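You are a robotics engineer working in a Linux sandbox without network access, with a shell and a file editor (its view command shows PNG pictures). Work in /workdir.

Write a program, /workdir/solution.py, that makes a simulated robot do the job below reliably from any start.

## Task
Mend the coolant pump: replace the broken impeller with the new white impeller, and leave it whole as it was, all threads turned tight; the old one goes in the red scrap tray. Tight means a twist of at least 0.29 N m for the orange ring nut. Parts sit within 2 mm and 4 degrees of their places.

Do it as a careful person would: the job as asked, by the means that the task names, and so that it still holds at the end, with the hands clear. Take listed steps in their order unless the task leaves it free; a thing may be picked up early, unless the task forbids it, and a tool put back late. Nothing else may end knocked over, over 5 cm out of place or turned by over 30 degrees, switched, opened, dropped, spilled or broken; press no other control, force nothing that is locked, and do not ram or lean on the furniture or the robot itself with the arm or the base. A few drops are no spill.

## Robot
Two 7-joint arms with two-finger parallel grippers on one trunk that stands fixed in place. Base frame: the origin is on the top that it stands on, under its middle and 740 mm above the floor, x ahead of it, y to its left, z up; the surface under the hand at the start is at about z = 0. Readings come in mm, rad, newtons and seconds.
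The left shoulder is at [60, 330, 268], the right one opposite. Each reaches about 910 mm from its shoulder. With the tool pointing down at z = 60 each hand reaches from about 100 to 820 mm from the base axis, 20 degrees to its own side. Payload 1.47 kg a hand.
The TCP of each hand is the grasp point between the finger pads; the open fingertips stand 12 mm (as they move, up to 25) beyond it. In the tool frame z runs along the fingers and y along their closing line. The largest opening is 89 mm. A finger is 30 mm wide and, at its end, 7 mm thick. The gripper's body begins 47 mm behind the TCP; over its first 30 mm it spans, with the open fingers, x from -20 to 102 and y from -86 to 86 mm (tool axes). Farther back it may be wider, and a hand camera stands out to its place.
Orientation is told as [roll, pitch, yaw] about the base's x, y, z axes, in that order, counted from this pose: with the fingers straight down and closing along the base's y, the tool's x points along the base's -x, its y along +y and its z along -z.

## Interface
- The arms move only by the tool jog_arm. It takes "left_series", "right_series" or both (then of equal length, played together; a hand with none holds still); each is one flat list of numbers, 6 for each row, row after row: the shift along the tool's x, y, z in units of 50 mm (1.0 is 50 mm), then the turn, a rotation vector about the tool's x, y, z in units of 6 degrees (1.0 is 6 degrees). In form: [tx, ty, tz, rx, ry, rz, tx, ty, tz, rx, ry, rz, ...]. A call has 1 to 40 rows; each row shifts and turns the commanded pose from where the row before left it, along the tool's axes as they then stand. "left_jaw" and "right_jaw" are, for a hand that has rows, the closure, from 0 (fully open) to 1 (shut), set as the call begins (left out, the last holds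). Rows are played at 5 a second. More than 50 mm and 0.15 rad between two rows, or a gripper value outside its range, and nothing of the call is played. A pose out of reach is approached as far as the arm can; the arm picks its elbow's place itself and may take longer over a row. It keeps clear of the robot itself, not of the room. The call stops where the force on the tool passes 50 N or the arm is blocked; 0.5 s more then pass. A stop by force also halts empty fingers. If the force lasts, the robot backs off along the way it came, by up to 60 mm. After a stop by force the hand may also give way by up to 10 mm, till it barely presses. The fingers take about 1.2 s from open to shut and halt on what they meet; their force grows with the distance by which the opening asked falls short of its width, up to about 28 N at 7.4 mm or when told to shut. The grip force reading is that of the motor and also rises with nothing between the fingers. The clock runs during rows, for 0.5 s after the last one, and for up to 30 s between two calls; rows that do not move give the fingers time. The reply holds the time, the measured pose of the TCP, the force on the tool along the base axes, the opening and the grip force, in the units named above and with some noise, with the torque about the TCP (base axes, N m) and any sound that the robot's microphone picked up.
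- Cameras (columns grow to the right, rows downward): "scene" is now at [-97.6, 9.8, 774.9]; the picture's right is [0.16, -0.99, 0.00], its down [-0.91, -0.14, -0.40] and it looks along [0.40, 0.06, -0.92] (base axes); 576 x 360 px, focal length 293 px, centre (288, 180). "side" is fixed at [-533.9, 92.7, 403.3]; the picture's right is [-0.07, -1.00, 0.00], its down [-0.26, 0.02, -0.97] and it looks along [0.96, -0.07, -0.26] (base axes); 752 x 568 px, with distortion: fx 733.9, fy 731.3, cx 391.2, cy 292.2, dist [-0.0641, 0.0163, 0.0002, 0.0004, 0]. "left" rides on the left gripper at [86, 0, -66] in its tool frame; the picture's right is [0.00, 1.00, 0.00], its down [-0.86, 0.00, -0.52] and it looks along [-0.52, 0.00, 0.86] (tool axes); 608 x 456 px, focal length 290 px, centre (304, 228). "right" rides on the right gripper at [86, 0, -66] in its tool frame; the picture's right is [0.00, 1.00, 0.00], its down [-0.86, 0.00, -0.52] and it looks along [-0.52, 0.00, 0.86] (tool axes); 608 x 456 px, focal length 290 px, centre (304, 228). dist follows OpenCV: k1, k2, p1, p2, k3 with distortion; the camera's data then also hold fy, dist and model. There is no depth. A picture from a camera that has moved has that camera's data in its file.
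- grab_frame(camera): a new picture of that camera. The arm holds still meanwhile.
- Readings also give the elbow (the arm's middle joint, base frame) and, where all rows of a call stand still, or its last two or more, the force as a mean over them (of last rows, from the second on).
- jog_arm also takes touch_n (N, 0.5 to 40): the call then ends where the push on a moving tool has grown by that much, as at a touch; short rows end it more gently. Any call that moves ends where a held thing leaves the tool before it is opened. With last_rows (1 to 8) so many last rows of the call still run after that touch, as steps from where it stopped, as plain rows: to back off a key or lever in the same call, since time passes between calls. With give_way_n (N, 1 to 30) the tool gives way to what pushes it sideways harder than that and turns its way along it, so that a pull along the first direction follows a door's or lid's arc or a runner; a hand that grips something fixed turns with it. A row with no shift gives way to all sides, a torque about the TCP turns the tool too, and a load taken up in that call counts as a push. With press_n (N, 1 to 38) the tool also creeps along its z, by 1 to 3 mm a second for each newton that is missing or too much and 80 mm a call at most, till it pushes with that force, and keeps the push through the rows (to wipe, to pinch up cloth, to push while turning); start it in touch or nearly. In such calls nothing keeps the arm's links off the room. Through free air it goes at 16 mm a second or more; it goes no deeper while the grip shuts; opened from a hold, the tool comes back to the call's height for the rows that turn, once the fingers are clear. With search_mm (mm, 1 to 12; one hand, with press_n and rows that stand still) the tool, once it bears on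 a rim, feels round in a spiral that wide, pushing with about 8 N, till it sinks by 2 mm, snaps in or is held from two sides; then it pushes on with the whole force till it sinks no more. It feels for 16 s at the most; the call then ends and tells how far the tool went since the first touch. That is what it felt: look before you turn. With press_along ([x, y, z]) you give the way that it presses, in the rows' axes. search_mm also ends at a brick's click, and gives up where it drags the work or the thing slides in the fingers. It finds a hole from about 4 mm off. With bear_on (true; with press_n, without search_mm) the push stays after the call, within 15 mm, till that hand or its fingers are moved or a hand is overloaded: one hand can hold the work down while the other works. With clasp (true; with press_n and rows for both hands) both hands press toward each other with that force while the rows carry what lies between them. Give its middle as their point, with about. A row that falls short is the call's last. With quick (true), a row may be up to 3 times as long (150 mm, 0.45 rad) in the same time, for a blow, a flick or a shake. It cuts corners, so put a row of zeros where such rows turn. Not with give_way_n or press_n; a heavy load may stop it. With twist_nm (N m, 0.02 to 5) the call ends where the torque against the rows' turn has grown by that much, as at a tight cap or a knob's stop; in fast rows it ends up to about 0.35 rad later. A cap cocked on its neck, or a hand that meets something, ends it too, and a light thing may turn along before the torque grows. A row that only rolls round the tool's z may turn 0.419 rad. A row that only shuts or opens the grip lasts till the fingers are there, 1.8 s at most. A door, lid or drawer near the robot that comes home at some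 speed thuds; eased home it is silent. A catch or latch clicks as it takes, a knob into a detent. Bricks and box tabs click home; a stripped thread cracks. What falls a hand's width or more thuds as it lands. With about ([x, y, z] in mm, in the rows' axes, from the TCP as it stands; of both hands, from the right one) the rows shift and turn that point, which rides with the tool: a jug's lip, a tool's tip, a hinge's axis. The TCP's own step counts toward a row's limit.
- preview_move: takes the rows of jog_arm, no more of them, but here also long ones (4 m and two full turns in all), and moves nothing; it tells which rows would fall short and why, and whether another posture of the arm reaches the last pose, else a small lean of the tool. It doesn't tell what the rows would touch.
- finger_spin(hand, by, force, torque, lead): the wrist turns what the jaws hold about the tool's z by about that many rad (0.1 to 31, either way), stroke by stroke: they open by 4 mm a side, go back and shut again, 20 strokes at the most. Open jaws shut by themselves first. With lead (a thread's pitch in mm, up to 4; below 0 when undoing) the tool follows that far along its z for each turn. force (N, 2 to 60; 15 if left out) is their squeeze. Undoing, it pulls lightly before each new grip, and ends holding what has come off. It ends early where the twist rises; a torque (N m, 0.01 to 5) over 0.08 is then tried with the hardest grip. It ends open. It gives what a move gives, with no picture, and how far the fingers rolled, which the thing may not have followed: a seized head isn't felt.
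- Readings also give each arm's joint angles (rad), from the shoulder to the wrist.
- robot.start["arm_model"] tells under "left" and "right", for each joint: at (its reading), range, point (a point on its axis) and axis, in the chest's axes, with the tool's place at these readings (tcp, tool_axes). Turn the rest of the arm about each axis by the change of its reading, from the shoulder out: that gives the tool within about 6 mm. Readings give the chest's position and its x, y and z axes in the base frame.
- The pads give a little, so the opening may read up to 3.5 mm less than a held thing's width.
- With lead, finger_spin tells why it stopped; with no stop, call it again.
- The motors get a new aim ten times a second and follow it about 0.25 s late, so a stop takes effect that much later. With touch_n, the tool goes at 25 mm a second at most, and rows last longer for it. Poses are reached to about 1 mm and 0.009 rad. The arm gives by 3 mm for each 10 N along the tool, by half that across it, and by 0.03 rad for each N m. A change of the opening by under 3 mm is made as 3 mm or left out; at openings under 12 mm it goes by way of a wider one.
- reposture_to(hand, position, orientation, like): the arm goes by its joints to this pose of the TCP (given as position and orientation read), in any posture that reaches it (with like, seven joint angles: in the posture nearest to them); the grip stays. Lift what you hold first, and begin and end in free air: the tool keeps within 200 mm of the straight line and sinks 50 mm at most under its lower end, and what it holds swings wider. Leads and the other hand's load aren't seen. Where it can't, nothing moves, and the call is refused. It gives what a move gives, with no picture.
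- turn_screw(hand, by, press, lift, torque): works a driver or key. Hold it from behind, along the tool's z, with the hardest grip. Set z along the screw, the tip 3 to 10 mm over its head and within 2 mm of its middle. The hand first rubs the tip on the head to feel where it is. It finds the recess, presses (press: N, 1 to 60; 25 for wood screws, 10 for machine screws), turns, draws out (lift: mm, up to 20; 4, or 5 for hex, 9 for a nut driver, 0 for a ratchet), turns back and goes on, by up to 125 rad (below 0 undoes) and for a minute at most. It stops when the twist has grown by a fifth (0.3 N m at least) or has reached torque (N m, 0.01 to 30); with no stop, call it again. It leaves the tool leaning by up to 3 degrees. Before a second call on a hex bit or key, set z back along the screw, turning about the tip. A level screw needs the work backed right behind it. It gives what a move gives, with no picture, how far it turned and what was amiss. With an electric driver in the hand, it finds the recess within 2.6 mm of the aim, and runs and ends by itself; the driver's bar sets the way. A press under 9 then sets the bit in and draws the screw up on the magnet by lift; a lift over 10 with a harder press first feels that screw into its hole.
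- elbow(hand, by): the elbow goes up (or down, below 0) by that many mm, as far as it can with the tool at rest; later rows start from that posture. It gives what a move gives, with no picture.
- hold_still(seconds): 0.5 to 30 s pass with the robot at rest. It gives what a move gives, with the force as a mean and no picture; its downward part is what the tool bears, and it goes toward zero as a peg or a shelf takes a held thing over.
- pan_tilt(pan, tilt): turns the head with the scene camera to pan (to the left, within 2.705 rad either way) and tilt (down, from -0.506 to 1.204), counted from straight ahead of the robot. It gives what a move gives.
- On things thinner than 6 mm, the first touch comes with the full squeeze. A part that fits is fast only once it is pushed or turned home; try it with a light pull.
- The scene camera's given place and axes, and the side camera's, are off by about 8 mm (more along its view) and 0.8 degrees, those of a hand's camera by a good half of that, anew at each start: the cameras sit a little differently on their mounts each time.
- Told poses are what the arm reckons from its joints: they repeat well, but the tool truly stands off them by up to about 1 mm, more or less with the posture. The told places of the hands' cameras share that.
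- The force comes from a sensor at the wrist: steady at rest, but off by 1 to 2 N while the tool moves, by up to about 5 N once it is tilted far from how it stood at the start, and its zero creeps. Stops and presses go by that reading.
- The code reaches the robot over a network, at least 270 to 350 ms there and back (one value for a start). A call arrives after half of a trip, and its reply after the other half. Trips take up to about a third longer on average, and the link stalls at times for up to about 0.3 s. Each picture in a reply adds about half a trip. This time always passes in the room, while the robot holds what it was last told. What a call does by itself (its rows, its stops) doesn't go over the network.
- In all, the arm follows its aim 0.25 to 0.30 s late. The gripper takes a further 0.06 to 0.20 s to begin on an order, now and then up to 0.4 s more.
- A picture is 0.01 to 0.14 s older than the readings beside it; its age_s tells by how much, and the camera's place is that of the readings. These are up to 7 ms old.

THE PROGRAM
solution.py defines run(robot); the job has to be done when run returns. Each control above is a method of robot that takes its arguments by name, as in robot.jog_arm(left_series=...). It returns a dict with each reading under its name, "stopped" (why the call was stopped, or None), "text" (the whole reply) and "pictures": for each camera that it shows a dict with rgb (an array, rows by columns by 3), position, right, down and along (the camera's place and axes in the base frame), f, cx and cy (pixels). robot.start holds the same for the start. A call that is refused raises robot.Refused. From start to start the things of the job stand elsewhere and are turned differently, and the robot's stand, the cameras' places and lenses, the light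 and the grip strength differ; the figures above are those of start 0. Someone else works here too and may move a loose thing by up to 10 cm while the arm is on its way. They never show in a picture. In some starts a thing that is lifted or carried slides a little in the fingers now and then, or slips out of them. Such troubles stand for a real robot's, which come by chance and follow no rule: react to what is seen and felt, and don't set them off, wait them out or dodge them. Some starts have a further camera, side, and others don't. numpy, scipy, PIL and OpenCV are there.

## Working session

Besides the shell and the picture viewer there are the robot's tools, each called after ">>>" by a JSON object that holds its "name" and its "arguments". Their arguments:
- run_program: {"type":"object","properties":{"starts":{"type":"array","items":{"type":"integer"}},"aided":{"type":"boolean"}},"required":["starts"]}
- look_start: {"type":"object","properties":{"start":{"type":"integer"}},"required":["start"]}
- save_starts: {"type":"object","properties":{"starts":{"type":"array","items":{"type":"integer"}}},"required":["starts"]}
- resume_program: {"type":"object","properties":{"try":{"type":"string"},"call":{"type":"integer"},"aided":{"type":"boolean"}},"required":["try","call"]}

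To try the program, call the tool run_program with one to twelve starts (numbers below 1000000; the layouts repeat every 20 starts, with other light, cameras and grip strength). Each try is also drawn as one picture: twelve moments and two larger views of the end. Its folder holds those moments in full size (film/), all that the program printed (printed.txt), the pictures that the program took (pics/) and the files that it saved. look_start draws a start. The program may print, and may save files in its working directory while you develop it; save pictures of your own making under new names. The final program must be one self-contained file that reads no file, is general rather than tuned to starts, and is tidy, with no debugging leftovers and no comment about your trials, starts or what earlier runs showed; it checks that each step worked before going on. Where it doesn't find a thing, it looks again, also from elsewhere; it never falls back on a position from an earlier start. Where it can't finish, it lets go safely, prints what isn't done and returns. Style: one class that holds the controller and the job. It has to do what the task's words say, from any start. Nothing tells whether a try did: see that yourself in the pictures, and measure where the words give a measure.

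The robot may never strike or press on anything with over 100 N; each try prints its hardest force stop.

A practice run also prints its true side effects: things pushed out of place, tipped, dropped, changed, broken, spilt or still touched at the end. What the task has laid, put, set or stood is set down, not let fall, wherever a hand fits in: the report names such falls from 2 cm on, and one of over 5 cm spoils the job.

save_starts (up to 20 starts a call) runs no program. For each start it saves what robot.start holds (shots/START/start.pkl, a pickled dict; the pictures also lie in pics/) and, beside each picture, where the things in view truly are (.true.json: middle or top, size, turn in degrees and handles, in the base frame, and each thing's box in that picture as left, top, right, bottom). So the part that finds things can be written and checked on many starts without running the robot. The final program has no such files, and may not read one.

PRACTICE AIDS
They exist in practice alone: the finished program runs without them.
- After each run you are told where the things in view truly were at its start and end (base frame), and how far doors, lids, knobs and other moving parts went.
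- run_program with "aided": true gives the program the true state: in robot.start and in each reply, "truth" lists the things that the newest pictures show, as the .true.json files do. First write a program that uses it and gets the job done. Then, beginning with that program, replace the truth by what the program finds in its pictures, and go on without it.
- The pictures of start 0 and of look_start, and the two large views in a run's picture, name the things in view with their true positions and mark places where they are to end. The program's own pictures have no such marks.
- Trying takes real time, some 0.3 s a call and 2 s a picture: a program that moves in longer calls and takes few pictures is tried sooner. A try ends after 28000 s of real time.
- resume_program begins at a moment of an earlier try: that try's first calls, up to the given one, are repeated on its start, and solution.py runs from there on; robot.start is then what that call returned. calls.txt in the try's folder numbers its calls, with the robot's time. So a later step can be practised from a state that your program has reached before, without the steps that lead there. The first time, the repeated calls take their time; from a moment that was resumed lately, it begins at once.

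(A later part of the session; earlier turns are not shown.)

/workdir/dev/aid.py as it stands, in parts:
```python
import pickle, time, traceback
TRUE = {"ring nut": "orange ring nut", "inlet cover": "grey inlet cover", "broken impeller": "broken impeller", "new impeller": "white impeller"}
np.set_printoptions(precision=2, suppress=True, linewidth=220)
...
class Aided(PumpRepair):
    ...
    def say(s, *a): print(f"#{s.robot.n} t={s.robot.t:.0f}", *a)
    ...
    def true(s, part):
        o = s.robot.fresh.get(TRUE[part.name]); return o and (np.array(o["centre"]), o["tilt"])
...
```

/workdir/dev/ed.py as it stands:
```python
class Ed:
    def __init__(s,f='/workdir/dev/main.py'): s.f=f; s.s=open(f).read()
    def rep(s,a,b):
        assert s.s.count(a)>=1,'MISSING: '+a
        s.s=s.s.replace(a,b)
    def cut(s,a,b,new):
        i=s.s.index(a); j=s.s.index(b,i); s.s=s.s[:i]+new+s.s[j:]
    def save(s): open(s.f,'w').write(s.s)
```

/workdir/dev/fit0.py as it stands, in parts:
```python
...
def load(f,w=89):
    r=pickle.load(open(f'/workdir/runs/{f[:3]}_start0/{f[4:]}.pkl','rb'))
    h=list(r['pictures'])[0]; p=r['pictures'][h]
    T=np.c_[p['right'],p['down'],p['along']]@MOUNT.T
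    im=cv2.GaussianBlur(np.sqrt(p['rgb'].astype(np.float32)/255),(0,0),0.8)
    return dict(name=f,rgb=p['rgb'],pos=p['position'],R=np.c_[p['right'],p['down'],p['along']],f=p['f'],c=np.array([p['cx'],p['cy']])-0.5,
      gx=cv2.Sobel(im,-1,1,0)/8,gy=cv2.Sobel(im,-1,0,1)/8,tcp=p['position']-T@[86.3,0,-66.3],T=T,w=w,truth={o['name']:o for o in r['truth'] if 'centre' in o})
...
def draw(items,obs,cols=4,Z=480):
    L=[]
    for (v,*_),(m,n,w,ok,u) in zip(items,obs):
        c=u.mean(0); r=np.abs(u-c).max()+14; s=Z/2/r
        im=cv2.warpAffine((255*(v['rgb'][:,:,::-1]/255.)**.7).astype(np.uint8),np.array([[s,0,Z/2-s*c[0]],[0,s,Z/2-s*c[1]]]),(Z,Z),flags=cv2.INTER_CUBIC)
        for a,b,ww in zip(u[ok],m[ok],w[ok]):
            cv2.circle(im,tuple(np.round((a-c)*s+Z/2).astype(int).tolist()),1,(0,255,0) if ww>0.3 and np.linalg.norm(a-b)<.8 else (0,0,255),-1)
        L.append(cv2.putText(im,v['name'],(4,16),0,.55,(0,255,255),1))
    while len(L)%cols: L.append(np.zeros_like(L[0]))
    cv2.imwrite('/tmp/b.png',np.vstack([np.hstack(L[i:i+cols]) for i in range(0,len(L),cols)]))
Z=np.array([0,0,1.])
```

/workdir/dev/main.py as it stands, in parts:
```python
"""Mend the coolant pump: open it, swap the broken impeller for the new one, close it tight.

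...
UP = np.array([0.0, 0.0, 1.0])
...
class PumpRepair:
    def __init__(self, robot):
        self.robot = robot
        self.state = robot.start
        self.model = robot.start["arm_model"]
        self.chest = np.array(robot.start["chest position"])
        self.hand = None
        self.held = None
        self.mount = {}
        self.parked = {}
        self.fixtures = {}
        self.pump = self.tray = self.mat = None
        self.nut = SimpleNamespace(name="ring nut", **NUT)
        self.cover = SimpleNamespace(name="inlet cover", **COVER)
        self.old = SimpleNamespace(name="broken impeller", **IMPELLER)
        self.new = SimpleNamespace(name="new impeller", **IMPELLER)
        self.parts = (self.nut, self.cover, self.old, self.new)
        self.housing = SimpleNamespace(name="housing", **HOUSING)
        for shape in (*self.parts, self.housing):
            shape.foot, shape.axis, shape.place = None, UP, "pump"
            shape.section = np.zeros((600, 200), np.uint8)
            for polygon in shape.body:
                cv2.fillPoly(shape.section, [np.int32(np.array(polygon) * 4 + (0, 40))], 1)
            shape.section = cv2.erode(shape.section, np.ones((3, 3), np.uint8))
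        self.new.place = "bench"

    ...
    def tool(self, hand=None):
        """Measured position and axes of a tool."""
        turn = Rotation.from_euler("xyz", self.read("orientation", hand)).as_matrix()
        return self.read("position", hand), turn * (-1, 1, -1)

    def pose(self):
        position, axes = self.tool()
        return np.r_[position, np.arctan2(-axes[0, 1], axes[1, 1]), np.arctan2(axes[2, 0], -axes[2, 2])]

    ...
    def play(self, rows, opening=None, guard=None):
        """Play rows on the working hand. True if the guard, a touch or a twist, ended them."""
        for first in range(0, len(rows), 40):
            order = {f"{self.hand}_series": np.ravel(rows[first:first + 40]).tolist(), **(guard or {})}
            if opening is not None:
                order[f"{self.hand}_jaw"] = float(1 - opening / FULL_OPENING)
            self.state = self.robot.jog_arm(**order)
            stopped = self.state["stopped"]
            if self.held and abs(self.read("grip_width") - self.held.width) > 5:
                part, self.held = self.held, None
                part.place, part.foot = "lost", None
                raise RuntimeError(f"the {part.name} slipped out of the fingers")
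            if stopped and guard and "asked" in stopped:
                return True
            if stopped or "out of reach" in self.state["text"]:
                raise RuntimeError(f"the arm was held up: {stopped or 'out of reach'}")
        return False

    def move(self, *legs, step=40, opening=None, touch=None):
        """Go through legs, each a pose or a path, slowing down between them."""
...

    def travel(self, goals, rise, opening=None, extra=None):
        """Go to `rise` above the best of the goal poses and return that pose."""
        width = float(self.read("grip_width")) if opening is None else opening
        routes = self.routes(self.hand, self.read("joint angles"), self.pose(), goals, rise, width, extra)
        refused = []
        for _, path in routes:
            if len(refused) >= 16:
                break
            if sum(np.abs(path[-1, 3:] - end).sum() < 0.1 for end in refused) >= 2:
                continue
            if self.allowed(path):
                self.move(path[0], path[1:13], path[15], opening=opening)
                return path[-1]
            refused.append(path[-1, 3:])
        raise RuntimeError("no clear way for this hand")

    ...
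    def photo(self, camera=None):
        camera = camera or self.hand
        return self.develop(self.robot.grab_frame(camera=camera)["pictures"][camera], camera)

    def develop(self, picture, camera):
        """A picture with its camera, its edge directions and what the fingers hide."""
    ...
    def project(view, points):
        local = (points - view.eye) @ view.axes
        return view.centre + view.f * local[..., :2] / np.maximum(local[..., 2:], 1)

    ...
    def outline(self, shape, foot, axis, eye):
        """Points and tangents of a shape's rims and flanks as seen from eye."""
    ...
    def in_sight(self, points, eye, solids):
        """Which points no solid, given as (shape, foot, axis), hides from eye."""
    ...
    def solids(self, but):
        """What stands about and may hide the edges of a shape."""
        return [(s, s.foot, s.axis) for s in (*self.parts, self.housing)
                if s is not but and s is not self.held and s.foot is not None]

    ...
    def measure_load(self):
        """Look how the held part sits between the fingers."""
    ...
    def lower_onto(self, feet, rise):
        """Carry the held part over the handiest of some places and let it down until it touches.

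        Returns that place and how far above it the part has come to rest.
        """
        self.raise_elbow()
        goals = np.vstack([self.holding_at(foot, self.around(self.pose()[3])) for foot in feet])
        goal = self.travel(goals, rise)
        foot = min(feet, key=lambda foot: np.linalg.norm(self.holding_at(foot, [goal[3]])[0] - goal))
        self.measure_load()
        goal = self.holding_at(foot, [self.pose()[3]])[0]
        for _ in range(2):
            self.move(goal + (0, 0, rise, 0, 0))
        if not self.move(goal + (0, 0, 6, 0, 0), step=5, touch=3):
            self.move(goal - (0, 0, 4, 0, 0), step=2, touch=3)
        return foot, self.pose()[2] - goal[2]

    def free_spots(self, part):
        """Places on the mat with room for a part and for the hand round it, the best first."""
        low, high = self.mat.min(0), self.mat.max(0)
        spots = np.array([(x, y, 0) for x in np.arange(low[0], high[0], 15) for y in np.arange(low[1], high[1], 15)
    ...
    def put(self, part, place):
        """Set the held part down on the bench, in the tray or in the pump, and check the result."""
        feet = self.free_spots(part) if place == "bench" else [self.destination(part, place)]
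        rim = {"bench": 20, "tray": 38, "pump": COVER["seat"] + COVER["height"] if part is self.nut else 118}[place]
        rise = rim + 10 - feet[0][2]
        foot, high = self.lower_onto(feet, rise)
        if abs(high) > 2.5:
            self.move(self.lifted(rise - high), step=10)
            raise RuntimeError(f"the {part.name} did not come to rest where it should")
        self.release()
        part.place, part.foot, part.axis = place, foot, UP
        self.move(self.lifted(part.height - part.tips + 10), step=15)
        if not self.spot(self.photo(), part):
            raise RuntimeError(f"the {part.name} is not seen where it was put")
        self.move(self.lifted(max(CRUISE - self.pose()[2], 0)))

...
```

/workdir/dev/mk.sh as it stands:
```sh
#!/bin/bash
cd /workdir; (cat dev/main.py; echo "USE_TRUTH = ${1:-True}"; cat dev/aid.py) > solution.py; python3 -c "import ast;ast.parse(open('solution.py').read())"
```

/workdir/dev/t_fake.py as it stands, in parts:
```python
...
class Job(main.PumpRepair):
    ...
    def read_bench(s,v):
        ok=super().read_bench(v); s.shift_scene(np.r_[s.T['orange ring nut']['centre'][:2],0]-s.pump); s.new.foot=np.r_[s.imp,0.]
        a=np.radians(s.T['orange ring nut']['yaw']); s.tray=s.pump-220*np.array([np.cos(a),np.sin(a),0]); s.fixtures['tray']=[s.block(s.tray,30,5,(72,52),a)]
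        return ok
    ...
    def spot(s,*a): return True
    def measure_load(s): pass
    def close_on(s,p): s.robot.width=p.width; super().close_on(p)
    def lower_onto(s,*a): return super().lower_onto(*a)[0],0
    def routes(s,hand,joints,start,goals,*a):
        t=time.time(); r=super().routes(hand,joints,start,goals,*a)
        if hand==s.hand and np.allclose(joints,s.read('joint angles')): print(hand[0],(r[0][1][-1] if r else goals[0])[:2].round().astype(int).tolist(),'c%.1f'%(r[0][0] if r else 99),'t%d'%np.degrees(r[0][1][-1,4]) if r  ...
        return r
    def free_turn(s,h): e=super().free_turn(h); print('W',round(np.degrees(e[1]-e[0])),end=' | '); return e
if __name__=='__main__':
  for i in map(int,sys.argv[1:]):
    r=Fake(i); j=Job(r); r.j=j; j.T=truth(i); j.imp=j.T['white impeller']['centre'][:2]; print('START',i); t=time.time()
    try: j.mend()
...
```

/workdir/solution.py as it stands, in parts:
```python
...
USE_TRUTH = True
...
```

```bash
cd /workdir; cat > dev/sh.py <<'E'
import sys,pickle,glob,cv2,numpy as np,importlib.util
from types import SimpleNamespace
np.set_printoptions(precision=2,suppress=True,linewidth=200)
sp=importlib.util.spec_from_file_location('main','/workdir/dev/main.py'); M=importlib.util.module_from_spec(sp); sp.loader.exec_module(M)
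TRUE={"ring nut":"orange ring nut","inlet cover":"grey inlet cover","broken impeller":"broken impeller","new impeller":"white impeller"}
START=pickle.load(open('/workdir/shots/0/start.pkl','rb'))
def shots(run):
    S=pickle.load(open(f'/workdir/runs/{run}/shots.pkl','rb'))
    for s in S: s['run']=run
    return S
def job_for(s,mount=None):
    j=M.PumpRepair(SimpleNamespace(start=START)); j.state=s['state']; j.mount=dict(mount or s['mount']); j.pump=s['pump']; j.housing.foot=s['pump']
    if s['camera']!='scene': j.hand=s['camera']
    for p in j.parts:
        p.foot,p.axis,p.place=s['parts'][p.name]
        if s['held'] and s['held'][0]==p.name: j.held=p; p.in_hand=s['held'][1]
    pic=dict(s['picture']); pic['rgb']=cv2.imdecode(pic['rgb'],1)
    return j,j.develop(pic,s['camera'])
def crop(v,c,r,Z=480,g=.8):
    s=Z/2/r
    return cv2.warpAffine((255*(v.rgb[:,:,::-1]/255.)**g).astype(np.uint8),np.array([[s,0,Z/2-s*c[0]],[0,s,Z/2-s*c[1]]]),(Z,Z),flags=cv2.INTER_CUBIC),(lambda u:tuple(np.round((u-c)*s+Z/2).astype(int).tolist()))
def sheet(L,cols=4,out='/tmp/b.png'):
    L=list(L)
    while len(L)%cols: L.append(np.zeros_like(L[0]))
    cv2.imwrite(out,np.vstack([np.hstack(L[i:i+cols]) for i in range(0,len(L),cols)]))
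def label(im,t): return cv2.putText(im,t,(4,16),0,.5,(0,255,255),1)
def overlay(j,v,shape,foot,axis,Z=480,dots=True,margin=1.25):
    mid=foot+axis*getattr(shape,'height',220)/2; r=v.f*max(getattr(shape,'height',50)/2,getattr(shape,'radius',25))*margin*1.15/((mid-v.eye)@v.axes[:,2])
    im,f=crop(v,j.project(v,mid),r,Z)
    if dots:
        P,_=j.outline(shape,foot,axis,v.eye); ok=j.in_sight(P,v.eye,[(shape,foot,axis),*j.solids(shape)])
        for u in j.project(v,P[ok]): cv2.circle(im,f(u),1,(0,255,0),-1)
    return im
E
cat > /tmp/v1.py <<'E'
import sys; sys.path.insert(0,'/workdir/dev')
from sh import *
L=[]
for run,ns in (('011_start1',(65,68,75,82,86,96,111,114,121)),('011_start3',(65,68,75))):
    for s in shots(run):
        if s['n'] in ns:
            j,v=job_for(s); name='inlet cover' if s['n']<85 else 'broken impeller' if s['n']<100 else 'new impeller'
            p=[p for p in j.parts if p.name==name][0]; t=s['truth'][TRUE[name]]
            L.append(label(overlay(j,v,p,np.array(t['centre'])-M.UP*p.height/2,M.UP,480,dots=False),f"{run} {s['n']}"))
sheet(L)
E
python3 /tmp/v1.py
```

```text
(no output)
```

View /tmp/b.png

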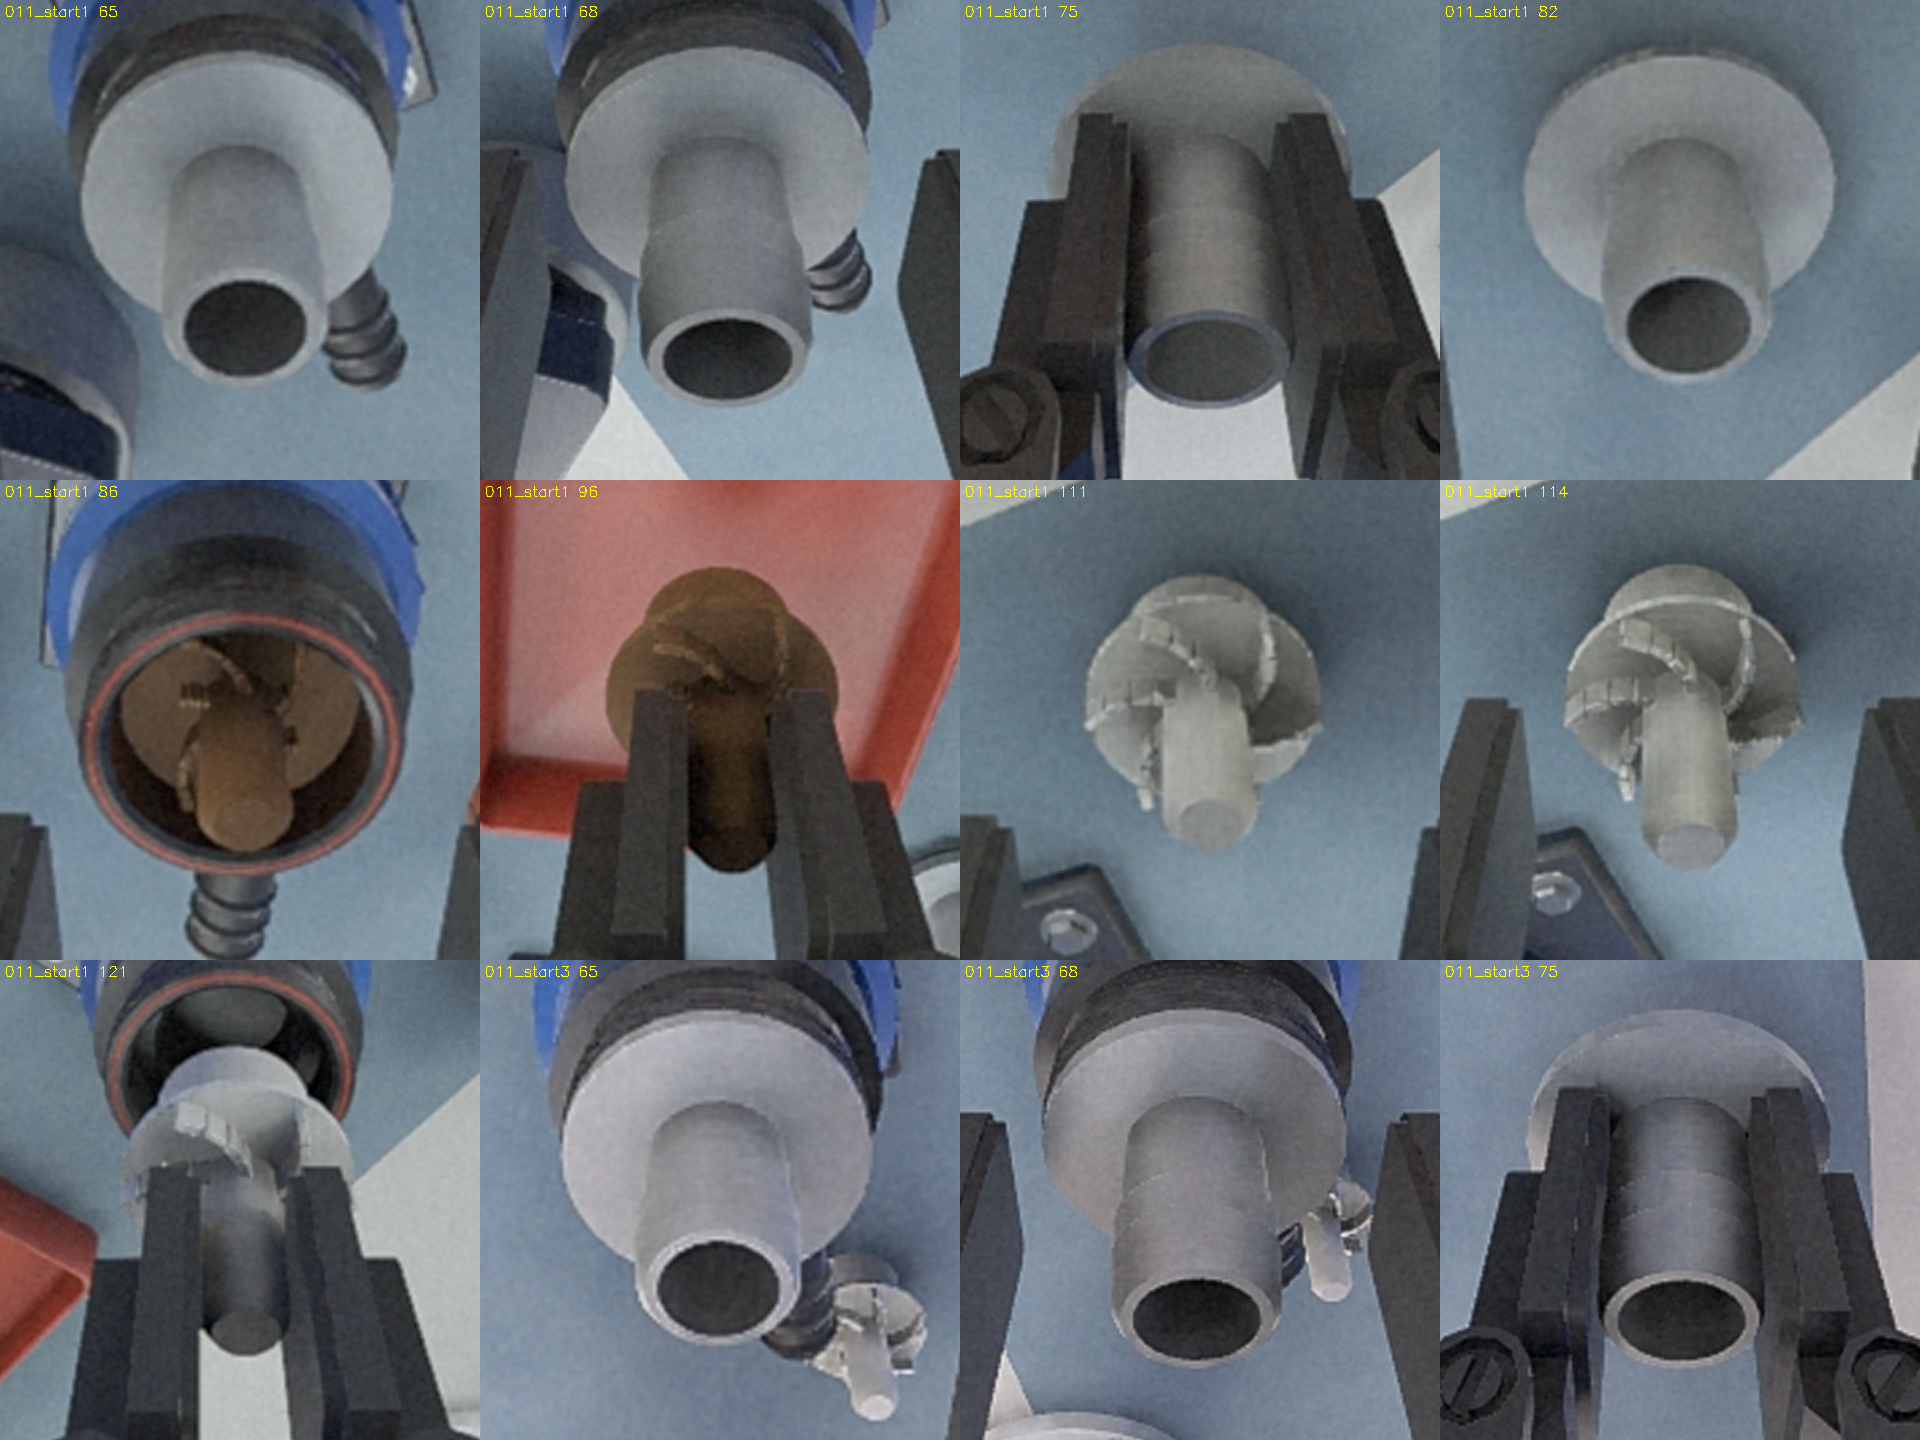

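```bash
cd /workdir; cat > /tmp/e.py <<'E'
import sys; sys.path.insert(0,'/workdir/dev')
from ed import Ed
e=Ed('/workdir/dev/main.py')
e.rep('''        if not self.move(goal + (0, 0, 6, 0, 0), step=5, touch=3):
            self.move(goal - (0, 0, 4, 0, 0), step=2, touch=3)
        return foot''','''        if not self.move(goal + (0, 0, 6, 0, 0), step=5, touch=3):
            self.move(goal - (0, 0, 8, 0, 0), step=2, touch=3)
        if self.pose()[2] - goal[2] > 2.5 and foot[2] > 50:
            down = (-UP @ self.tool()[1]).tolist()
            self.play(np.zeros((2, 6)), guard=dict(press_n=6, search_mm=3, press_along=down))
            self.photo()
        return foot''')
e.rep('''if stopped and guard and "asked" in stopped:''','''if stopped and guard and ("asked" in stopped or "search_mm" in guard):''')
e.rep("if abs(high) > 2.5:","if abs(high) > 3.5:")
e.save()
e=Ed('/workdir/dev/aid.py')
e.rep('''    def travel(s''','''    def measure_load(s):
        p = s.held; before = p.in_hand; super().measure_load(); t = s.true(p)
        if USE_TRUTH and t:
            tcp, A = s.tool(); mid = tcp + A @ (p.in_hand[0] + p.in_hand[1] * p.height / 2)
            was = tcp + A @ (before[0] + before[1] * p.height / 2); s.say("slide", p.name, A.T @ (t[0] - was), "tilt", t[1])
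            if t[1] < 3 and np.linalg.norm(t[0] - was) < 2.5: p.in_hand = before
            elif np.linalg.norm(t[0] - mid) > 2: s.say("TRUTH USED in hand"); p.in_hand = A.T @ (t[0] - tcp) - p.in_hand[1] * p.height / 2, p.in_hand[1]
    def travel(s''')
e.save()
E
python3 /tmp/e.py; dev/mk.sh True
```

```text
(no output)
```

>>> {"name": "run_program", "arguments": {"starts": [0,1,2,3,4,5,6,7,8,9,10,11], "aided": true}}

```text
start 0: the program ran to its end; ended at 409 s after 210 calls; force stops 0; side effects: none; picture: runs/012_start0/film.png
truly, at the start (base frame, mm): white impeller middle [103.0, -179.0, 27.0], turned -156.0 degrees; grey inlet cover middle [226.0, 57.0, 135.0], turned -135.0 degrees; orange ring nut middle [226.0, 57.0, 120.0], turned -135.0 degrees; red scrap tray top [382.0, 212.0, 4.0], turned -135.0 degrees; leaflet middle [591.0, 56.0, 133.0], turned -139.0 degrees; red scrap tray middle [382.0, 212.0, 15.0], turned -135.0 degrees
truly, at the end (base frame, mm): white impeller middle [226.0, 56.0, 111.0], turned 174.0 degrees; grey inlet cover middle [226.0, 57.0, 135.0], turned -67.0 degrees; orange ring nut middle [226.0, 57.0, 120.0], turned 65.0 degrees; broken impeller middle [385.0, 210.0, 31.0], turned -133.0 degrees; red scrap tray top [382.0, 212.0, 4.0], turned -135.0 degrees
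  0.33  0.54  2.11 -0.23  0.76  0.03]
#152 t=271 spot ring nut score 0.95 [ 195.35 -145.92    0.16] err [-1.62  0.03  0.16] true [ 197. -146.    9.] tilt 0.3/0
#155 t=276 spot ring nut score 0.93 [ 195.55 -146.05   -0.31] err [-1.45 -0.   -0.31] true [ 197. -146.    9.] tilt 0.3/0
#157 t=280 closed ring nut 58.1 [-0.46  0.   25.21] F [-0.1 -0.1  0. ]
#161 t=289 travel left [226.  56. 142.] [188.   0.] q [ 0.52 -0.54  0.48  2.6   0.27  1.04  0.93]
#162 t=289 measure_load ring nut score 0.86 [224.39  56.   164.87] err [-0.66 -0.98 -1.13] true [225.  57. 175.] tilt 0.7/0
#162 t=289 slide ring nut [ 0.74 -0.78 -0.91] tilt 0
   #166 jog_arm: the left tool went since the first touch: [-0.6, 0.1, 0.9]
#167 t=313 lowered [225.46  56.3  117.  ] high 0.4 F [5.7 0.2 0.8]
#170 t=317 spot ring nut score 0.91 [224.88  56.65 116.49] err [-1.08 -0.32 -0.51] true [226.  57. 126.] tilt 0.3/0
#173 t=322 travel left [225.  57. 142.] [-142.    0.] q [ 0.4  -0.54  0.6   2.63  0.35  1.    1.4 ]
#174 t=322 spot ring nut score 0.93 [225.11  56.02 116.91] err [-0.87 -0.93 -0.09] true [226.  57. 126.] tilt 0.4/0
#177 t=327 spot ring nut score 0.93 [225.03  56.4  116.04] err [-0.96 -0.57 -0.96] true [226.  57. 126.] tilt 0.2/0
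#180 t=328 window [-394.  -62.]
#185 t=340 roll -5.80 stop=False p [226.1  56.  139.6] F [-0.6 -0.5  0.2] T 0.06 w 58.1
#190 t=354 roll -5.80 stop=False p [225.8  56.4 137.3] F [-0.8  0.7  2.8] T 0.06 w 57.0
#195 t=369 roll -5.80 stop=False p [225.7  56.1 136.8] F [-0.2 -0.2  2.6] T 0.06 w 57.0
   #200 jog_arm: stopped in row 8 (left hand): the torque grew by the amount asked; the commanded pose is now the measured one
#200 t=381 roll -5.80 stop=True p [225.7  56.3 135.7] F [-0.1 -1.   0.6] T -0.41 w 56.7
   #205 finger_spin t=400.3 left p=[226.7, 55.6, 135.3] q=[0.628, -0.396, 0.403, 2.686, 0.206, 0.84, 0.234]
   #205 finger_spin: fingers rolled: 0.0 / strokes: 2 / stopped: the twist at the wrist rose to the torque asked for
, -0.286, -0.731, 0.953, 0.052, 1.1, -0.021]
right_elbow: [78.1, -383.9, 559.9]
chest position: [0.0, 0.1, 267.9]
chest axes: [[1.0, 0.0, 0.0], [0.0, 1.0, 0.0], [0.0, 0.0, 1.0]]
head pan, tilt: [0.099, 1.152]
fingers rolled: 0.0
strokes: 2
stopped: the twist at the wrist rose to the torque asked for
#208 t=404 spot ring nut score 0.86 [225.44  56.14 110.66] err [-0.62 -0.85 -0.34] true [226.  57. 120.] tilt 0.4/0
   #210 reposture_to t=409.1 left p=[475.2, 209.3, 871.3] q=[1.243, -0.286, -0.73, 0.953, 0.045, 1.096, -0.017]
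cpu 20.97350749

start 1: the program ran to its end; ended at 404 s after 209 calls; force stops 0; side effects: none; picture: runs/012_start1/film.png
truly, at the start (base frame, mm): white impeller middle [162.0, 111.0, 27.0], turned 162.0 degrees; grey inlet cover middle [156.0, -14.0, 135.0], turned -135.0 degrees; orange ring nut middle [156.0, -14.0, 120.0], turned -135.0 degrees; red scrap tray top [311.0, 141.0, 4.0], turned -135.0 degrees; leaflet middle [562.0, 28.0, 133.0], turned -130.0 degrees; red scrap tray middle [311.0, 141.0, 15.0], turned -135.0 degrees
truly, at the end (base frame, mm): white impeller middle [156.0, -14.0, 111.0], turned 132.0 degrees; grey inlet cover middle [155.0, -14.0, 135.0], turned -171.0 degrees; orange ring nut middle [156.0, -14.0, 120.0], turned -14.0 degrees; broken impeller middle [314.0, 148.0, 31.0], turned -135.0 degrees; red scrap tray top [311.0, 141.0, 4.0], turned -135.0 degrees
tilt 0.5/0
#151 t=277 travel left [ 182. -159.   25.] [84.  0.] q [ 1.28  0.3   0.04  2.09 -0.02  0.75 -0.34]
#152 t=277 spot ring nut score 0.92 [ 181.67 -158.32    0.22] err [-0.33  0.66  0.22] true [ 182. -159.    9.] tilt 0.1/0
#155 t=283 spot ring nut score 0.87 [ 181.7  -159.23   -0.2 ] err [-0.3  -0.17 -0.2 ] true [ 182. -159.    9.] tilt 0.4/0
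#157 t=287 closed ring nut 58.0 [-0.19 -0.   25.21] F [-0.2  0.   0.8]
#161 t=294 travel left [156. -14. 142.] [84. -0.] q [ 1.26 -0.33  0.04  2.49  0.01  0.98 -0.39]
#162 t=294 measure_load ring nut score 0.78 [156.78 -13.8  163.55] err [ 0.74  0.02 -1.45] true [156. -14. 174.] tilt 1.1/0
#162 t=294 slide ring nut [-0.39  0.52 -0.91] tilt 0
#166 t=303 lowered [155.72 -13.8  117.  ] high -0.3 F [ 0.3 -0.9  0.9]
#169 t=306 spot ring nut score 0.88 [155.72 -13.84 116.66] err [-0.32  0.08 -0.34] true [156. -14. 126.] tilt 0.6/0
#172 t=312 travel left [156. -14. 142.] [24.  0.] q [ 1.37 -0.3  -0.07  2.53 -0.03  0.92 -1.4 ]
#173 t=312 spot ring nut score 0.86 [155.4  -13.64 116.96] err [-0.55  0.3  -0.04] true [156. -14. 126.] tilt 0.5/0
#176 t=317 spot ring nut score 0.79 [155.32 -14.04 116.91] err [-0.6  -0.02 -0.09] true [156. -14. 126.] tilt 0.5/0
#179 t=319 window [-45. 264.]
#184 t=332 roll -5.40 stop=False p [155.5 -14.1 140.6] F [-0.1  0.1  0.3] T 0.01 w 58.0
#189 t=348 roll -5.40 stop=False p [155.2 -13.8 138.6] F [-2.7 -0.6  0.9] T 0.05 w 57.3
#194 t=362 roll -5.40 stop=False p [155.4 -14.1 137.4] F [-0.4 -1.   0.2] T -0.03 w 57.5
   #199 jog_arm: stopped in row 12 (left hand): the torque grew by the amount asked; the commanded pose is now the measured one
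#199 t=375 roll -5.40 stop=True p [155.3 -13.4 136. ] F [-0.9  2.   1.6] T -0.03 w 57.5
   #204 finger_spin t=395.4 left p=[156.4, -14.8, 136.5] q=[1.124, -0.246, 0.176, 2.581, 0.056, 0.801, 0.436]
   #204 finger_spin: fingers rolled: 0.454 / strokes: 2 / stopped: the twist at the wrist rose to the torque asked for
.288, -0.728, 0.956, 0.047, 1.094, -0.021]
right_elbow: [78.2, -384.8, 560.1]
chest position: [-0.1, 0.1, 268.0]
chest axes: [[1.0, 0.0, 0.0], [0.0, 1.0, 0.0], [0.0, 0.0, 1.0]]
head pan, tilt: [0.098, 1.15]
fingers rolled: 0.454
strokes: 2
stopped: the twist at the wrist rose to the torque asked for
#207 t=399 spot ring nut score 0.82 [155.72 -14.34 111.17] err [-0.27 -0.2   0.17] true [156. -14. 120.] tilt 0.9/0
   #209 reposture_to t=403.9 left p=[475.6, 209.4, 871.2] q=[1.297, -0.293, -0.757, 0.942, 0.017, 1.105, -0.012]
cpu 20.996312051

start 2: the program ran to its end; ended at 431 s after 209 calls; force stops 0; side effects: none; picture: runs/012_start2/film.png
truly, at the start (base frame, mm): white impeller middle [86.0, 87.0, 27.0], turned -14.0 degrees; grey inlet cover middle [226.0, 57.0, 135.0], turned -135.0 degrees; orange ring nut middle [226.0, 57.0, 120.0], turned -135.0 degrees; red scrap tray top [382.0, 212.0, 4.0], turned -135.0 degrees; leaflet middle [530.0, 63.0, 133.0], turned -125.0 degrees; red scrap tray middle [382.0, 212.0, 15.0], turned -135.0 degrees
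truly, at the end (base frame, mm): white impeller middle [226.0, 57.0, 111.0], turned 46.0 degrees; grey inlet cover middle [226.0, 57.0, 135.0], turned -135.0 degrees; orange ring nut middle [226.0, 57.0, 120.0], turned -41.0 degrees; broken impeller middle [385.0, 209.0, 31.0], turned -135.0 degrees; red scrap tray top [382.0, 212.0, 4.0], turned -135.0 degrees
6.  57. 135.] tilt 2.3/0
#151 t=305 travel left [ 142. -146.   25.] [104.   0.] q [ 1.77  0.26 -0.39  2.17  0.15  0.73 -0.04]
#152 t=305 spot ring nut score 0.96 [ 141.84 -145.5     0.13] err [-0.16 -0.5   0.13] true [ 142. -145.    9.] tilt 0.0/0
#155 t=311 spot ring nut score 0.92 [ 142.03 -145.86   -0.23] err [ 0.   -0.76 -0.23] true [ 142. -145.    9.] tilt 0.6/0
#157 t=315 closed ring nut 57.7 [ 0.29 -0.   25.34] F [-0.1  1.2  0.8]
#161 t=323 travel left [227.  56. 142.] [73. -0.] q [ 1.65 -0.56 -0.57  2.59 -0.34  1.07 -0.54]
#162 t=323 measure_load ring nut score 0.82 [226.24  56.56 163.97] err [ 0.21  0.43 -1.04] true [226.  56. 174.] tilt 0.9/1
#162 t=323 slide ring nut [ 0.04  0.51 -0.24] tilt 1
#166 t=331 lowered [226.57  56.13 117.  ] high -0.3 F [-0.3  1.1  0.8]
#169 t=335 spot ring nut score 0.90 [226.32  55.89 116.85] err [ 0.28 -1.03 -0.15] true [226.  57. 126.] tilt 0.5/0
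#172 t=339 travel left [226.  56. 142.] [74.  0.] q [ 1.63 -0.53 -0.58  2.63 -0.34  0.99 -0.55]
#173 t=339 spot ring nut score 0.90 [226.52  55.92 116.7 ] err [ 0.44 -1.01 -0.3 ] true [226.  57. 126.] tilt 0.7/0
#176 t=343 spot ring nut score 0.89 [226.22  55.86 116.65] err [ 0.17 -1.14 -0.35] true [226.  57. 126.] tilt 0.3/0
#179 t=345 window [-64. 268.]
#184 t=360 roll -5.80 stop=False p [226.5  55.5 140.2] F [0.3 0.8 0. ] T 0.05 w 58.0
#189 t=375 roll -5.80 stop=False p [226.3  56.1 138. ] F [-1.7  0.5  0.4] T -0.03 w 57.7
#194 t=391 roll -5.80 stop=False p [226.2  56.  135.5] F [1.2 2.2 0.6] T 0.05 w 56.8
   #199 jog_arm: stopped in row 7 (left hand): the torque grew by the amount asked; the commanded pose is now the measured one
#199 t=403 roll -5.80 stop=True p [227.1  56.3 136.2] F [0.1 1.4 0.5] T -0.24 w 57.1
   #204 finger_spin t=422.2 left p=[226.8, 55.6, 135.5] q=[1.41, -0.4, -0.393, 2.69, -0.201, 0.836, 0.253]
   #204 finger_spin: fingers rolled: 0.0 / strokes: 2 / stopped: the twist at the wrist rose to the torque asked for
0.281, -0.733, 0.948, 0.058, 1.101, -0.021]
right_elbow: [79.1, -383.3, 559.9]
chest position: [0.2, -0.1, 268.2]
chest axes: [[1.0, 0.0, 0.0], [0.0, 1.0, 0.0], [0.0, 0.0, 1.0]]
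head pan, tilt: [0.101, 1.152]
fingers rolled: 0.0
strokes: 2
stopped: the twist at the wrist rose to the torque asked for
#207 t=426 spot ring nut score 0.87 [226.27  55.92 110.59] err [ 0.26 -0.95 -0.41] true [226.  57. 120.] tilt 0.9/0
   #209 reposture_to t=431.1 left p=[475.2, 210.2, 871.2] q=[1.25, -0.283, -0.742, 0.942, 0.052, 1.108, -0.024]
cpu 20.870881938

start 3: the program ran to its end; ended at 403 s after 206 calls; force stops 0; side effects: none; picture: runs/012_start3/film.png
truly, at the start (base frame, mm): white impeller middle [195.0, -133.0, 27.0], turned 155.0 degrees; grey inlet cover middle [170.0, 0.0, 135.0], turned -90.0 degrees; orange ring nut middle [170.0, 0.0, 120.0], turned -90.0 degrees; red scrap tray top [170.0, 220.0, 4.0], turned -90.0 degrees; leaflet middle [450.0, 357.0, 133.0], turned -64.0 degrees; red scrap tray middle [170.0, 220.0, 15.0], turned -90.0 degrees
truly, at the end (base frame, mm): white impeller middle [170.0, 0.0, 111.0], turned 125.0 degrees; grey inlet cover middle [170.0, -1.0, 135.0], turned -89.0 degrees; orange ring nut middle [170.0, 0.0, 120.0], turned 127.0 degrees; broken impeller middle [178.0, 222.0, 31.0], turned -90.0 degrees; red scrap tray top [170.0, 220.0, 4.0], turned -90.0 degrees
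 114.5] moved by 1.0
#148 t=278 travel right [293.  90.  25.] [141.   0.] q [ 0.82  0.25  0.25  2.18 -0.09  0.73  1.81]
#149 t=278 spot ring nut score 0.90 [292.18  90.39  -0.77] err [-0.82  0.38 -0.77] true [293.  90.   9.] tilt 0.0/0
#152 t=284 spot ring nut score 0.85 [292.02  90.65  -1.04] err [-1.06  0.71 -1.04] true [293.  90.   9.] tilt 0.6/0
#154 t=288 closed ring nut 57.9 [ 0.23  0.   25.84] F [ 0.4 -0.2  0. ]
#158 t=297 travel right [169.  -0. 143.] [231.  -0.] q [ 1.04 -0.38  0.2   2.52  0.09  0.99  0.28]
#159 t=297 measure_load ring nut score 0.81 [168.21  -1.07 163.59] err [-0.75 -0.99 -1.41] true [169.   0. 174.] tilt 0.8/1
#159 t=297 slide ring nut [ 0.11  0.45 -1.44] tilt 1
#163 t=305 lowered [169.47  -0.16 117.  ] high -0.9 F [0.5 0.4 0.4]
#166 t=308 spot ring nut score 0.87 [169.42  -0.29 116.58] err [-0.65 -0.33 -0.42] true [170.   0. 126.] tilt 0.5/0
#169 t=313 travel right [169.  -0. 142.] [-129.    0.] q [ 1.02 -0.34  0.22  2.56  0.09  0.93  0.28]
#170 t=313 spot ring nut score 0.87 [169.47  -0.31 116.4 ] err [-0.6  -0.37 -0.6 ] true [170.   0. 126.] tilt 0.6/0
#173 t=317 spot ring nut score 0.85 [169.38  -0.17 116.28] err [-0.71 -0.24 -0.72] true [170.   0. 126.] tilt 0.7/0
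#176 t=319 window [-266.   43.]
#181 t=333 roll -5.40 stop=False p [170.   -0.3 139.5] F [2.7 1.2 0.1] T 0.02 w 57.6
#186 t=347 roll -5.40 stop=False p [169.7   0.3 138.8] F [ 0.7 -0.2  3.3] T 0.04 w 56.7
#191 t=362 roll -5.40 stop=False p [169.6  -0.1 136.3] F [1.8 0.2 0.5] T 0.04 w 57.6
   #196 jog_arm: stopped in row 12 (right hand): the torque grew by the amount asked; the commanded pose is now the measured one
#196 t=375 roll -5.40 stop=True p [169.7   0.2 135.3] F [-1.6 -0.6  0.8] T -0.11 w 57.6
   #201 finger_spin t=393.4 right p=[169.7, 0.7, 135.7] q=[1.093, -0.272, 0.159, 2.606, 0.056, 0.808, -0.295]
   #201 finger_spin: fingers rolled: 0.157 / strokes: 2 / stopped: the twist at the wrist rose to the torque asked for
272, 0.159, 2.606, 0.056, 0.808, -0.295]
right_elbow: [39.0, -352.0, 564.0]
chest position: [-0.1, -0.1, 268.1]
chest axes: [[1.0, 0.0, 0.0], [0.0, 1.0, 0.0], [0.0, 0.0, 1.0]]
head pan, tilt: [0.099, 1.152]
fingers rolled: 0.157
strokes: 2
stopped: the twist at the wrist rose to the torque asked for
#204 t=397 spot ring nut score 0.85 [169.23  -0.16 110.64] err [-0.77 -0.15 -0.36] true [170.   0. 120.] tilt 0.0/0
   #206 reposture_to t=402.4 right p=[475.0, -209.5, 871.2] q=[1.243, -0.29, -0.724, 0.956, 0.037, 1.094, -0.014]
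cpu 19.784820113

start 4: the program ran to its end; ended at 411 s after 209 calls; force stops 0; side effects: none; picture: runs/012_start4/film.png
truly, at the start (base frame, mm): white impeller middle [117.0, 117.0, 27.0], turned -39.0 degrees; grey inlet cover middle [156.0, -14.0, 135.0], turned -135.0 degrees; orange ring nut middle [156.0, -14.0, 120.0], turned -135.0 degrees; red scrap tray top [311.0, 141.0, 4.0], turned -135.0 degrees; leaflet middle [599.0, 106.0, 133.0], turned -122.0 degrees; red scrap tray middle [311.0, 141.0, 15.0], turned -135.0 degrees
truly, at the end (base frame, mm): white impeller middle [156.0, -14.0, 111.0], turned 110.0 degrees; grey inlet cover middle [156.0, -14.0, 135.0], turned -75.0 degrees; orange ring nut middle [156.0, -14.0, 120.0], turned -20.0 degrees; broken impeller middle [313.0, 140.0, 31.0], turned -135.0 degrees; red scrap tray top [311.0, 141.0, 4.0], turned -135.0 degrees
-14. 135.] tilt 2.4/0
#151 t=288 travel left [ 173. -156.   25.] [84.  0.] q [ 1.77  0.32 -0.45  2.1   0.2   0.76 -0.48]
#152 t=288 spot ring nut score 0.96 [ 172.85 -155.32   -0.09] err [ 0.85 -0.37 -0.09] true [ 172. -155.    9.] tilt 0.3/0
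#155 t=293 spot ring nut score 0.94 [ 172.69 -155.47   -0.63] err [ 0.68 -0.45 -0.63] true [ 172. -155.    9.] tilt 0.1/0
#157 t=297 closed ring nut 58.1 [ 0.24 -0.   24.73] F [-0.3  0.   0. ]
#161 t=305 travel left [156. -14. 142.] [84. -0.] q [ 1.78 -0.37 -0.45  2.49 -0.19  1.   -0.22]
#162 t=305 measure_load ring nut score 0.87 [155.96 -13.83 164.22] err [ 0.9   0.04 -0.78] true [155. -14. 174.] tilt 1.2/1
#162 t=305 slide ring nut [-0.29  0.68 -0.63] tilt 1
#166 t=313 lowered [156.08 -14.54 117.  ] high -0.4 F [-0.1 -0.4  0.5]
#169 t=317 spot ring nut score 0.92 [156.16 -14.48 116.86] err [ 0.12 -0.49 -0.14] true [156. -14. 126.] tilt 0.3/0
#172 t=323 travel left [156. -14. 142.] [24.  0.] q [ 1.93 -0.37 -0.61  2.52 -0.26  0.94 -1.22]
#173 t=323 spot ring nut score 0.89 [155.93 -14.2  117.04] err [-0.09 -0.28  0.04] true [156. -14. 126.] tilt 0.5/0
#176 t=327 spot ring nut score 0.85 [155.84 -14.48 116.83] err [-0.16 -0.58 -0.17] true [156. -14. 126.] tilt 0.6/0
#179 t=329 window [-67. 254.]
#184 t=343 roll -5.60 stop=False p [156.1 -14.9 139.8] F [-0.2 -0.2  0.2] T 0.03 w 57.0
#189 t=357 roll -5.60 stop=False p [156.1 -14.7 137.9] F [0.8 1.7 0.7] T 0.04 w 57.7
#194 t=372 roll -5.60 stop=False p [155.9 -14.1 136.7] F [0.6 1.5 1.3] T 0.02 w 58.1
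   #199 jog_arm: stopped in row 9 (left hand): the torque grew by the amount asked; the commanded pose is now the measured one
#199 t=384 roll -5.60 stop=True p [156.3 -14.7 135.8] F [ 2.  -0.4  0.2] T -0.51 w 56.7
   #204 finger_spin t=402.3 left p=[156.3, -14.9, 136.4] q=[1.634, -0.253, -0.337, 2.576, -0.11, 0.808, 0.347]
   #204 finger_spin: fingers rolled: 0.0 / strokes: 2 / stopped: the twist at the wrist rose to the torque asked for
-0.276, -0.726, 0.948, 0.077, 1.105, -0.03]
right_elbow: [78.0, -382.0, 561.0]
chest position: [-0.0, -0.1, 267.8]
chest axes: [[1.0, 0.0, 0.0], [0.0, 1.0, 0.0], [0.0, 0.0, 1.0]]
head pan, tilt: [0.099, 1.15]
fingers rolled: 0.0
strokes: 2
stopped: the twist at the wrist rose to the torque asked for
#207 t=406 spot ring nut score 0.90 [156.07 -14.54 110.85] err [ 0.08 -0.52 -0.15] true [156. -14. 120.] tilt 0.1/0
   #209 reposture_to t=410.9 left p=[475.2, 209.5, 871.4] q=[1.272, -0.29, -0.744, 0.946, 0.028, 1.103, -0.01]
cpu 19.336436833

start 5: the program ran to its end; ended at 288 s after 154 calls; force stops 0; side effects: cp cover is still touched; picture: runs/012_start5/film.png
truly, at the start (base frame, mm): white impeller middle [55.0, -93.0, 27.0], turned 92.0 degrees; grey inlet cover middle [170.0, -150.0, 135.0], turned -90.0 degrees; orange ring nut middle [170.0, -150.0, 120.0], turned -90.0 degrees; red scrap tray top [170.0, 70.0, 4.0], turned -90.0 degrees; leaflet middle [442.0, 211.0, 133.0], turned -62.0 degrees; red scrap tray middle [170.0, 70.0, 15.0], turned -90.0 degrees
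truly, at the end (base frame, mm): white impeller middle [171.0, -150.0, 111.0], turned 122.0 degrees; grey inlet cover middle [172.0, -151.0, 140.0], turned -89.0 degrees; orange ring nut middle [279.0, -236.0, 9.0], turned -38.0 degrees; broken impeller middle [171.0, 75.0, 31.0], turned 150.0 degrees; red scrap tray top [170.0, 70.0, 4.0], turned -90.0 degrees; red scrap tray middle [170.0, 70.0, 15.0], turned -90.0 degrees
 -0.2   0.14] tilt 0
#121 t=223 lowered [ 169.42 -149.87   84.  ] high 0.2 F [ 0.4 -0.1  0.5]
#124 t=226 spot new impeller score 0.48 [ 167.96 -148.91   83.14] err [-1.98  1.   -1.36] true [ 170. -150.  111.] tilt 0.2/0
#124 t=226 TRUTH USED new impeller [ 170.  -150.    84.5] moved by 1.0
#127 t=234 travel left [293. -56.  36.] [133.   0.] q [ 1.57  0.17 -0.55  2.29  0.14  0.7   0.1 ]
#128 t=234 spot inlet cover score 0.15 [305.53 -47.26  -0.8 ] err [-33.44  38.73  -1.3 ] true [339. -86.  21.] tilt 0.1/0
#128 t=234 TRUTH USED inlet cover [339.  -86.    0.5] moved by 55.0
#130 t=239 travel left [339. -86.  37.] [133.   0.] q [ 1.49  0.34 -0.53  2.09  0.24  0.78 -0.02]
#131 t=239 spot inlet cover score 0.81 [337.01 -85.46  -0.67] err [-1.75  0.38 -1.17] true [339. -86.  21.] tilt 0.8/0
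#134 t=244 spot inlet cover score 0.77 [336.85 -85.04  -1.44] err [-2.02  0.91 -1.94] true [339. -86.  21.] tilt 0.4/0
#134 t=244 TRUTH USED inlet cover [339.  -86.    0.5] moved by 2.0
#136 t=247 closed inlet cover 22.0 [-0.07 -0.   36.4 ] F [-0.2  0.3  0. ]
#140 t=255 travel left [ 169. -150.  150.] [133.   0.] q [ 1.76  0.16 -0.43  2.06  0.08  0.94  0.46]
#141 t=255 measure_load inlet cover score 0.86 [ 166.67 -147.2   124.36] err [-2.11  2.55 -2.14] true [ 169. -150.  147.] tilt 0.7/0
#141 t=255 slide inlet cover [0.08 0.14 0.  ] tilt 0
   #146 jog_arm: the left tool went since the first touch: [1.0, 0.6, 0.0]
#147 t=278 lowered [ 169.42 -149.87  114.  ] high 5.9 F [-3.4  4.5  7.5]
Traceback (most recent call last):
  File "solution.py", line 1140, in run
    job.mend()
    ~~~~~~~~^^
  File "solution.py", line 1047, in mend
    self.bring(self.cover, "pump")
    ~~~~~~~~~~^^^^^^^^^^^^^^^^^^^^
  File "solution.py", line 964, in bring
    self.put(part, place)
    ~~~~~~~~^^^^^^^^^^^^^
  File "solution.py", line 943, in put
    raise RuntimeError(f"the {part.name} did not come to rest where it should")
RuntimeError: the inlet cover did not come to rest where it should

TRUTH [('white imp', [171.0, -150.0, 111.0], 1), ('grey inle', [172.0, -151.0, 140.0], 1), ('orange ri', [279.0, -236.0, 9.0], 0), ('leaflet', [442.0, 211.0, 133.0], 0), ('red scrap', [170.0, 70.0, 15.0], 0), ('broken im', [171.0, 75.0, 31.0], 0)]
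TRUTH [('white imp', [171.0, -150.0, 111.0], 0), ('grey inle', [172.0, -151.0, 140.0], 0), ('orange ri', [279.0, -236.0, 9.0], 0), ('leaflet', [442.0, 211.0, 133.0], 0), ('red scrap', [170.0, 70.0, 15.0], 0), ('broken im', [171.0, 75.0, 31.0], 0)]
cpu 21.488893443

start 6: the program ran to its end; ended at 224 s after 121 calls; force stops 0; side effects: none; picture: runs/012_start6/film.png
truly, at the start (base frame, mm): white impeller middle [173.0, -124.0, 27.0], turned 177.0 degrees; grey inlet cover middle [156.0, -14.0, 135.0], turned -135.0 degrees; orange ring nut middle [156.0, -14.0, 120.0], turned -135.0 degrees; red scrap tray top [311.0, 142.0, 4.0], turned -135.0 degrees; leaflet middle [598.0, 107.0, 133.0], turned -123.0 degrees; red scrap tray middle [311.0, 142.0, 15.0], turned -135.0 degrees
truly, at the end (base frame, mm): white impeller middle [153.0, -120.0, 27.0], turned 180.0 degrees; grey inlet cover middle [248.0, -96.0, 21.0], turned -165.0 degrees; orange ring nut middle [308.0, -21.0, 9.0], turned -8.0 degrees; broken impeller middle [313.0, 141.0, 31.0], turned -10.0 degrees; red scrap tray top [311.0, 142.0, 4.0], turned -135.0 degrees; red scrap tray middle [311.0, 142.0, 15.0], turned -135.0 degrees
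0.34 -0.47] true [156. -14. 111.] tilt 1.0/0
#91 t=170 closed broken impeller 12.8 [ 0.24  0.   62.46] F [-0.7  0.2 -0.2]
#96 t=185 travel left [314. 140.  66.] [-394.    1.] q [ 1.76 -0.71 -1.15  2.68 -0.79  0.98 -2.49]
#97 t=185 measure_load broken impeller score 0.64 [312.44 140.35  49.33] err [-1.14  0.58  1.75] true [312. 141.  74.] tilt 4.3/1
#97 t=185 slide broken impeller [-0.62  0.06 -0.66] tilt 1
#101 t=193 lowered [312.54 141.18   4.  ] high 0.1 F [-0.2  0.1  0.4]
#104 t=196 spot broken impeller score 0.71 [312.72 140.85   3.86] err [-0.25 -0.16 -0.64] true [313. 141.  31.] tilt 0.1/0
#107 t=205 travel left [ 162. -123.   62.] [86.  0.] q [ 1.82  0.21 -0.48  2.24  0.15  0.72 -0.4 ]
#108 t=205 spot new impeller score 0.72 [ 172.83 -124.22    0.86] err [-0.2  -0.27  0.36] true [ 173. -124.   27.] tilt 0.1/0
#111 t=209 spot new impeller score 0.65 [ 172.82 -125.11    1.17] err [-0.3  -1.08  0.67] true [ 173. -124.   27.] tilt 0.3/0
#113 t=213 closed new impeller 12.8 [ 0.02  0.   61.33] F [-0.4  0.3  0.1]
   #115 jog_arm: stopped in row 7 (left hand): the held thing left the tool; the commanded pose is now the measured one
Traceback (most recent call last):
  File "solution.py", line 1140, in run
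    job.mend()
    ~~~~~~~~^^
  File "solution.py", line 1046, in mend
    self.bring(self.new, "pump")
    ~~~~~~~~~~^^^^^^^^^^^^^^^^^^
  File "solution.py", line 963, in bring
    self.lift_out(part)
    ~~~~~~~~~~~~~^^^^^^
  File "solution.py", line 888, in lift_out
    self.move(self.lifted(max(CRUISE - self.pose()[2], 0)), step=25)
    ~~~~~~~~~^^^^^^^^^^^^^^^^^^^^^^^^^^^^^^^^^^^^^^^^^^^^^^^^^^^^^^^
  File "solution.py", line 331, in move
    return self.play(rows, opening, {"touch_n": touch} if touch else None)
           ~~~~~~~~~^^^^^^^^^^^^^^^^^^^^^^^^^^^^^^^^^^^^^^^^^^^^^^^^^^^^^^
  File "solution.py", line 311, in play
    raise RuntimeError(f"the {part.name} slipped out of the fingers")
RuntimeError: the new impeller slipped out of the fingers

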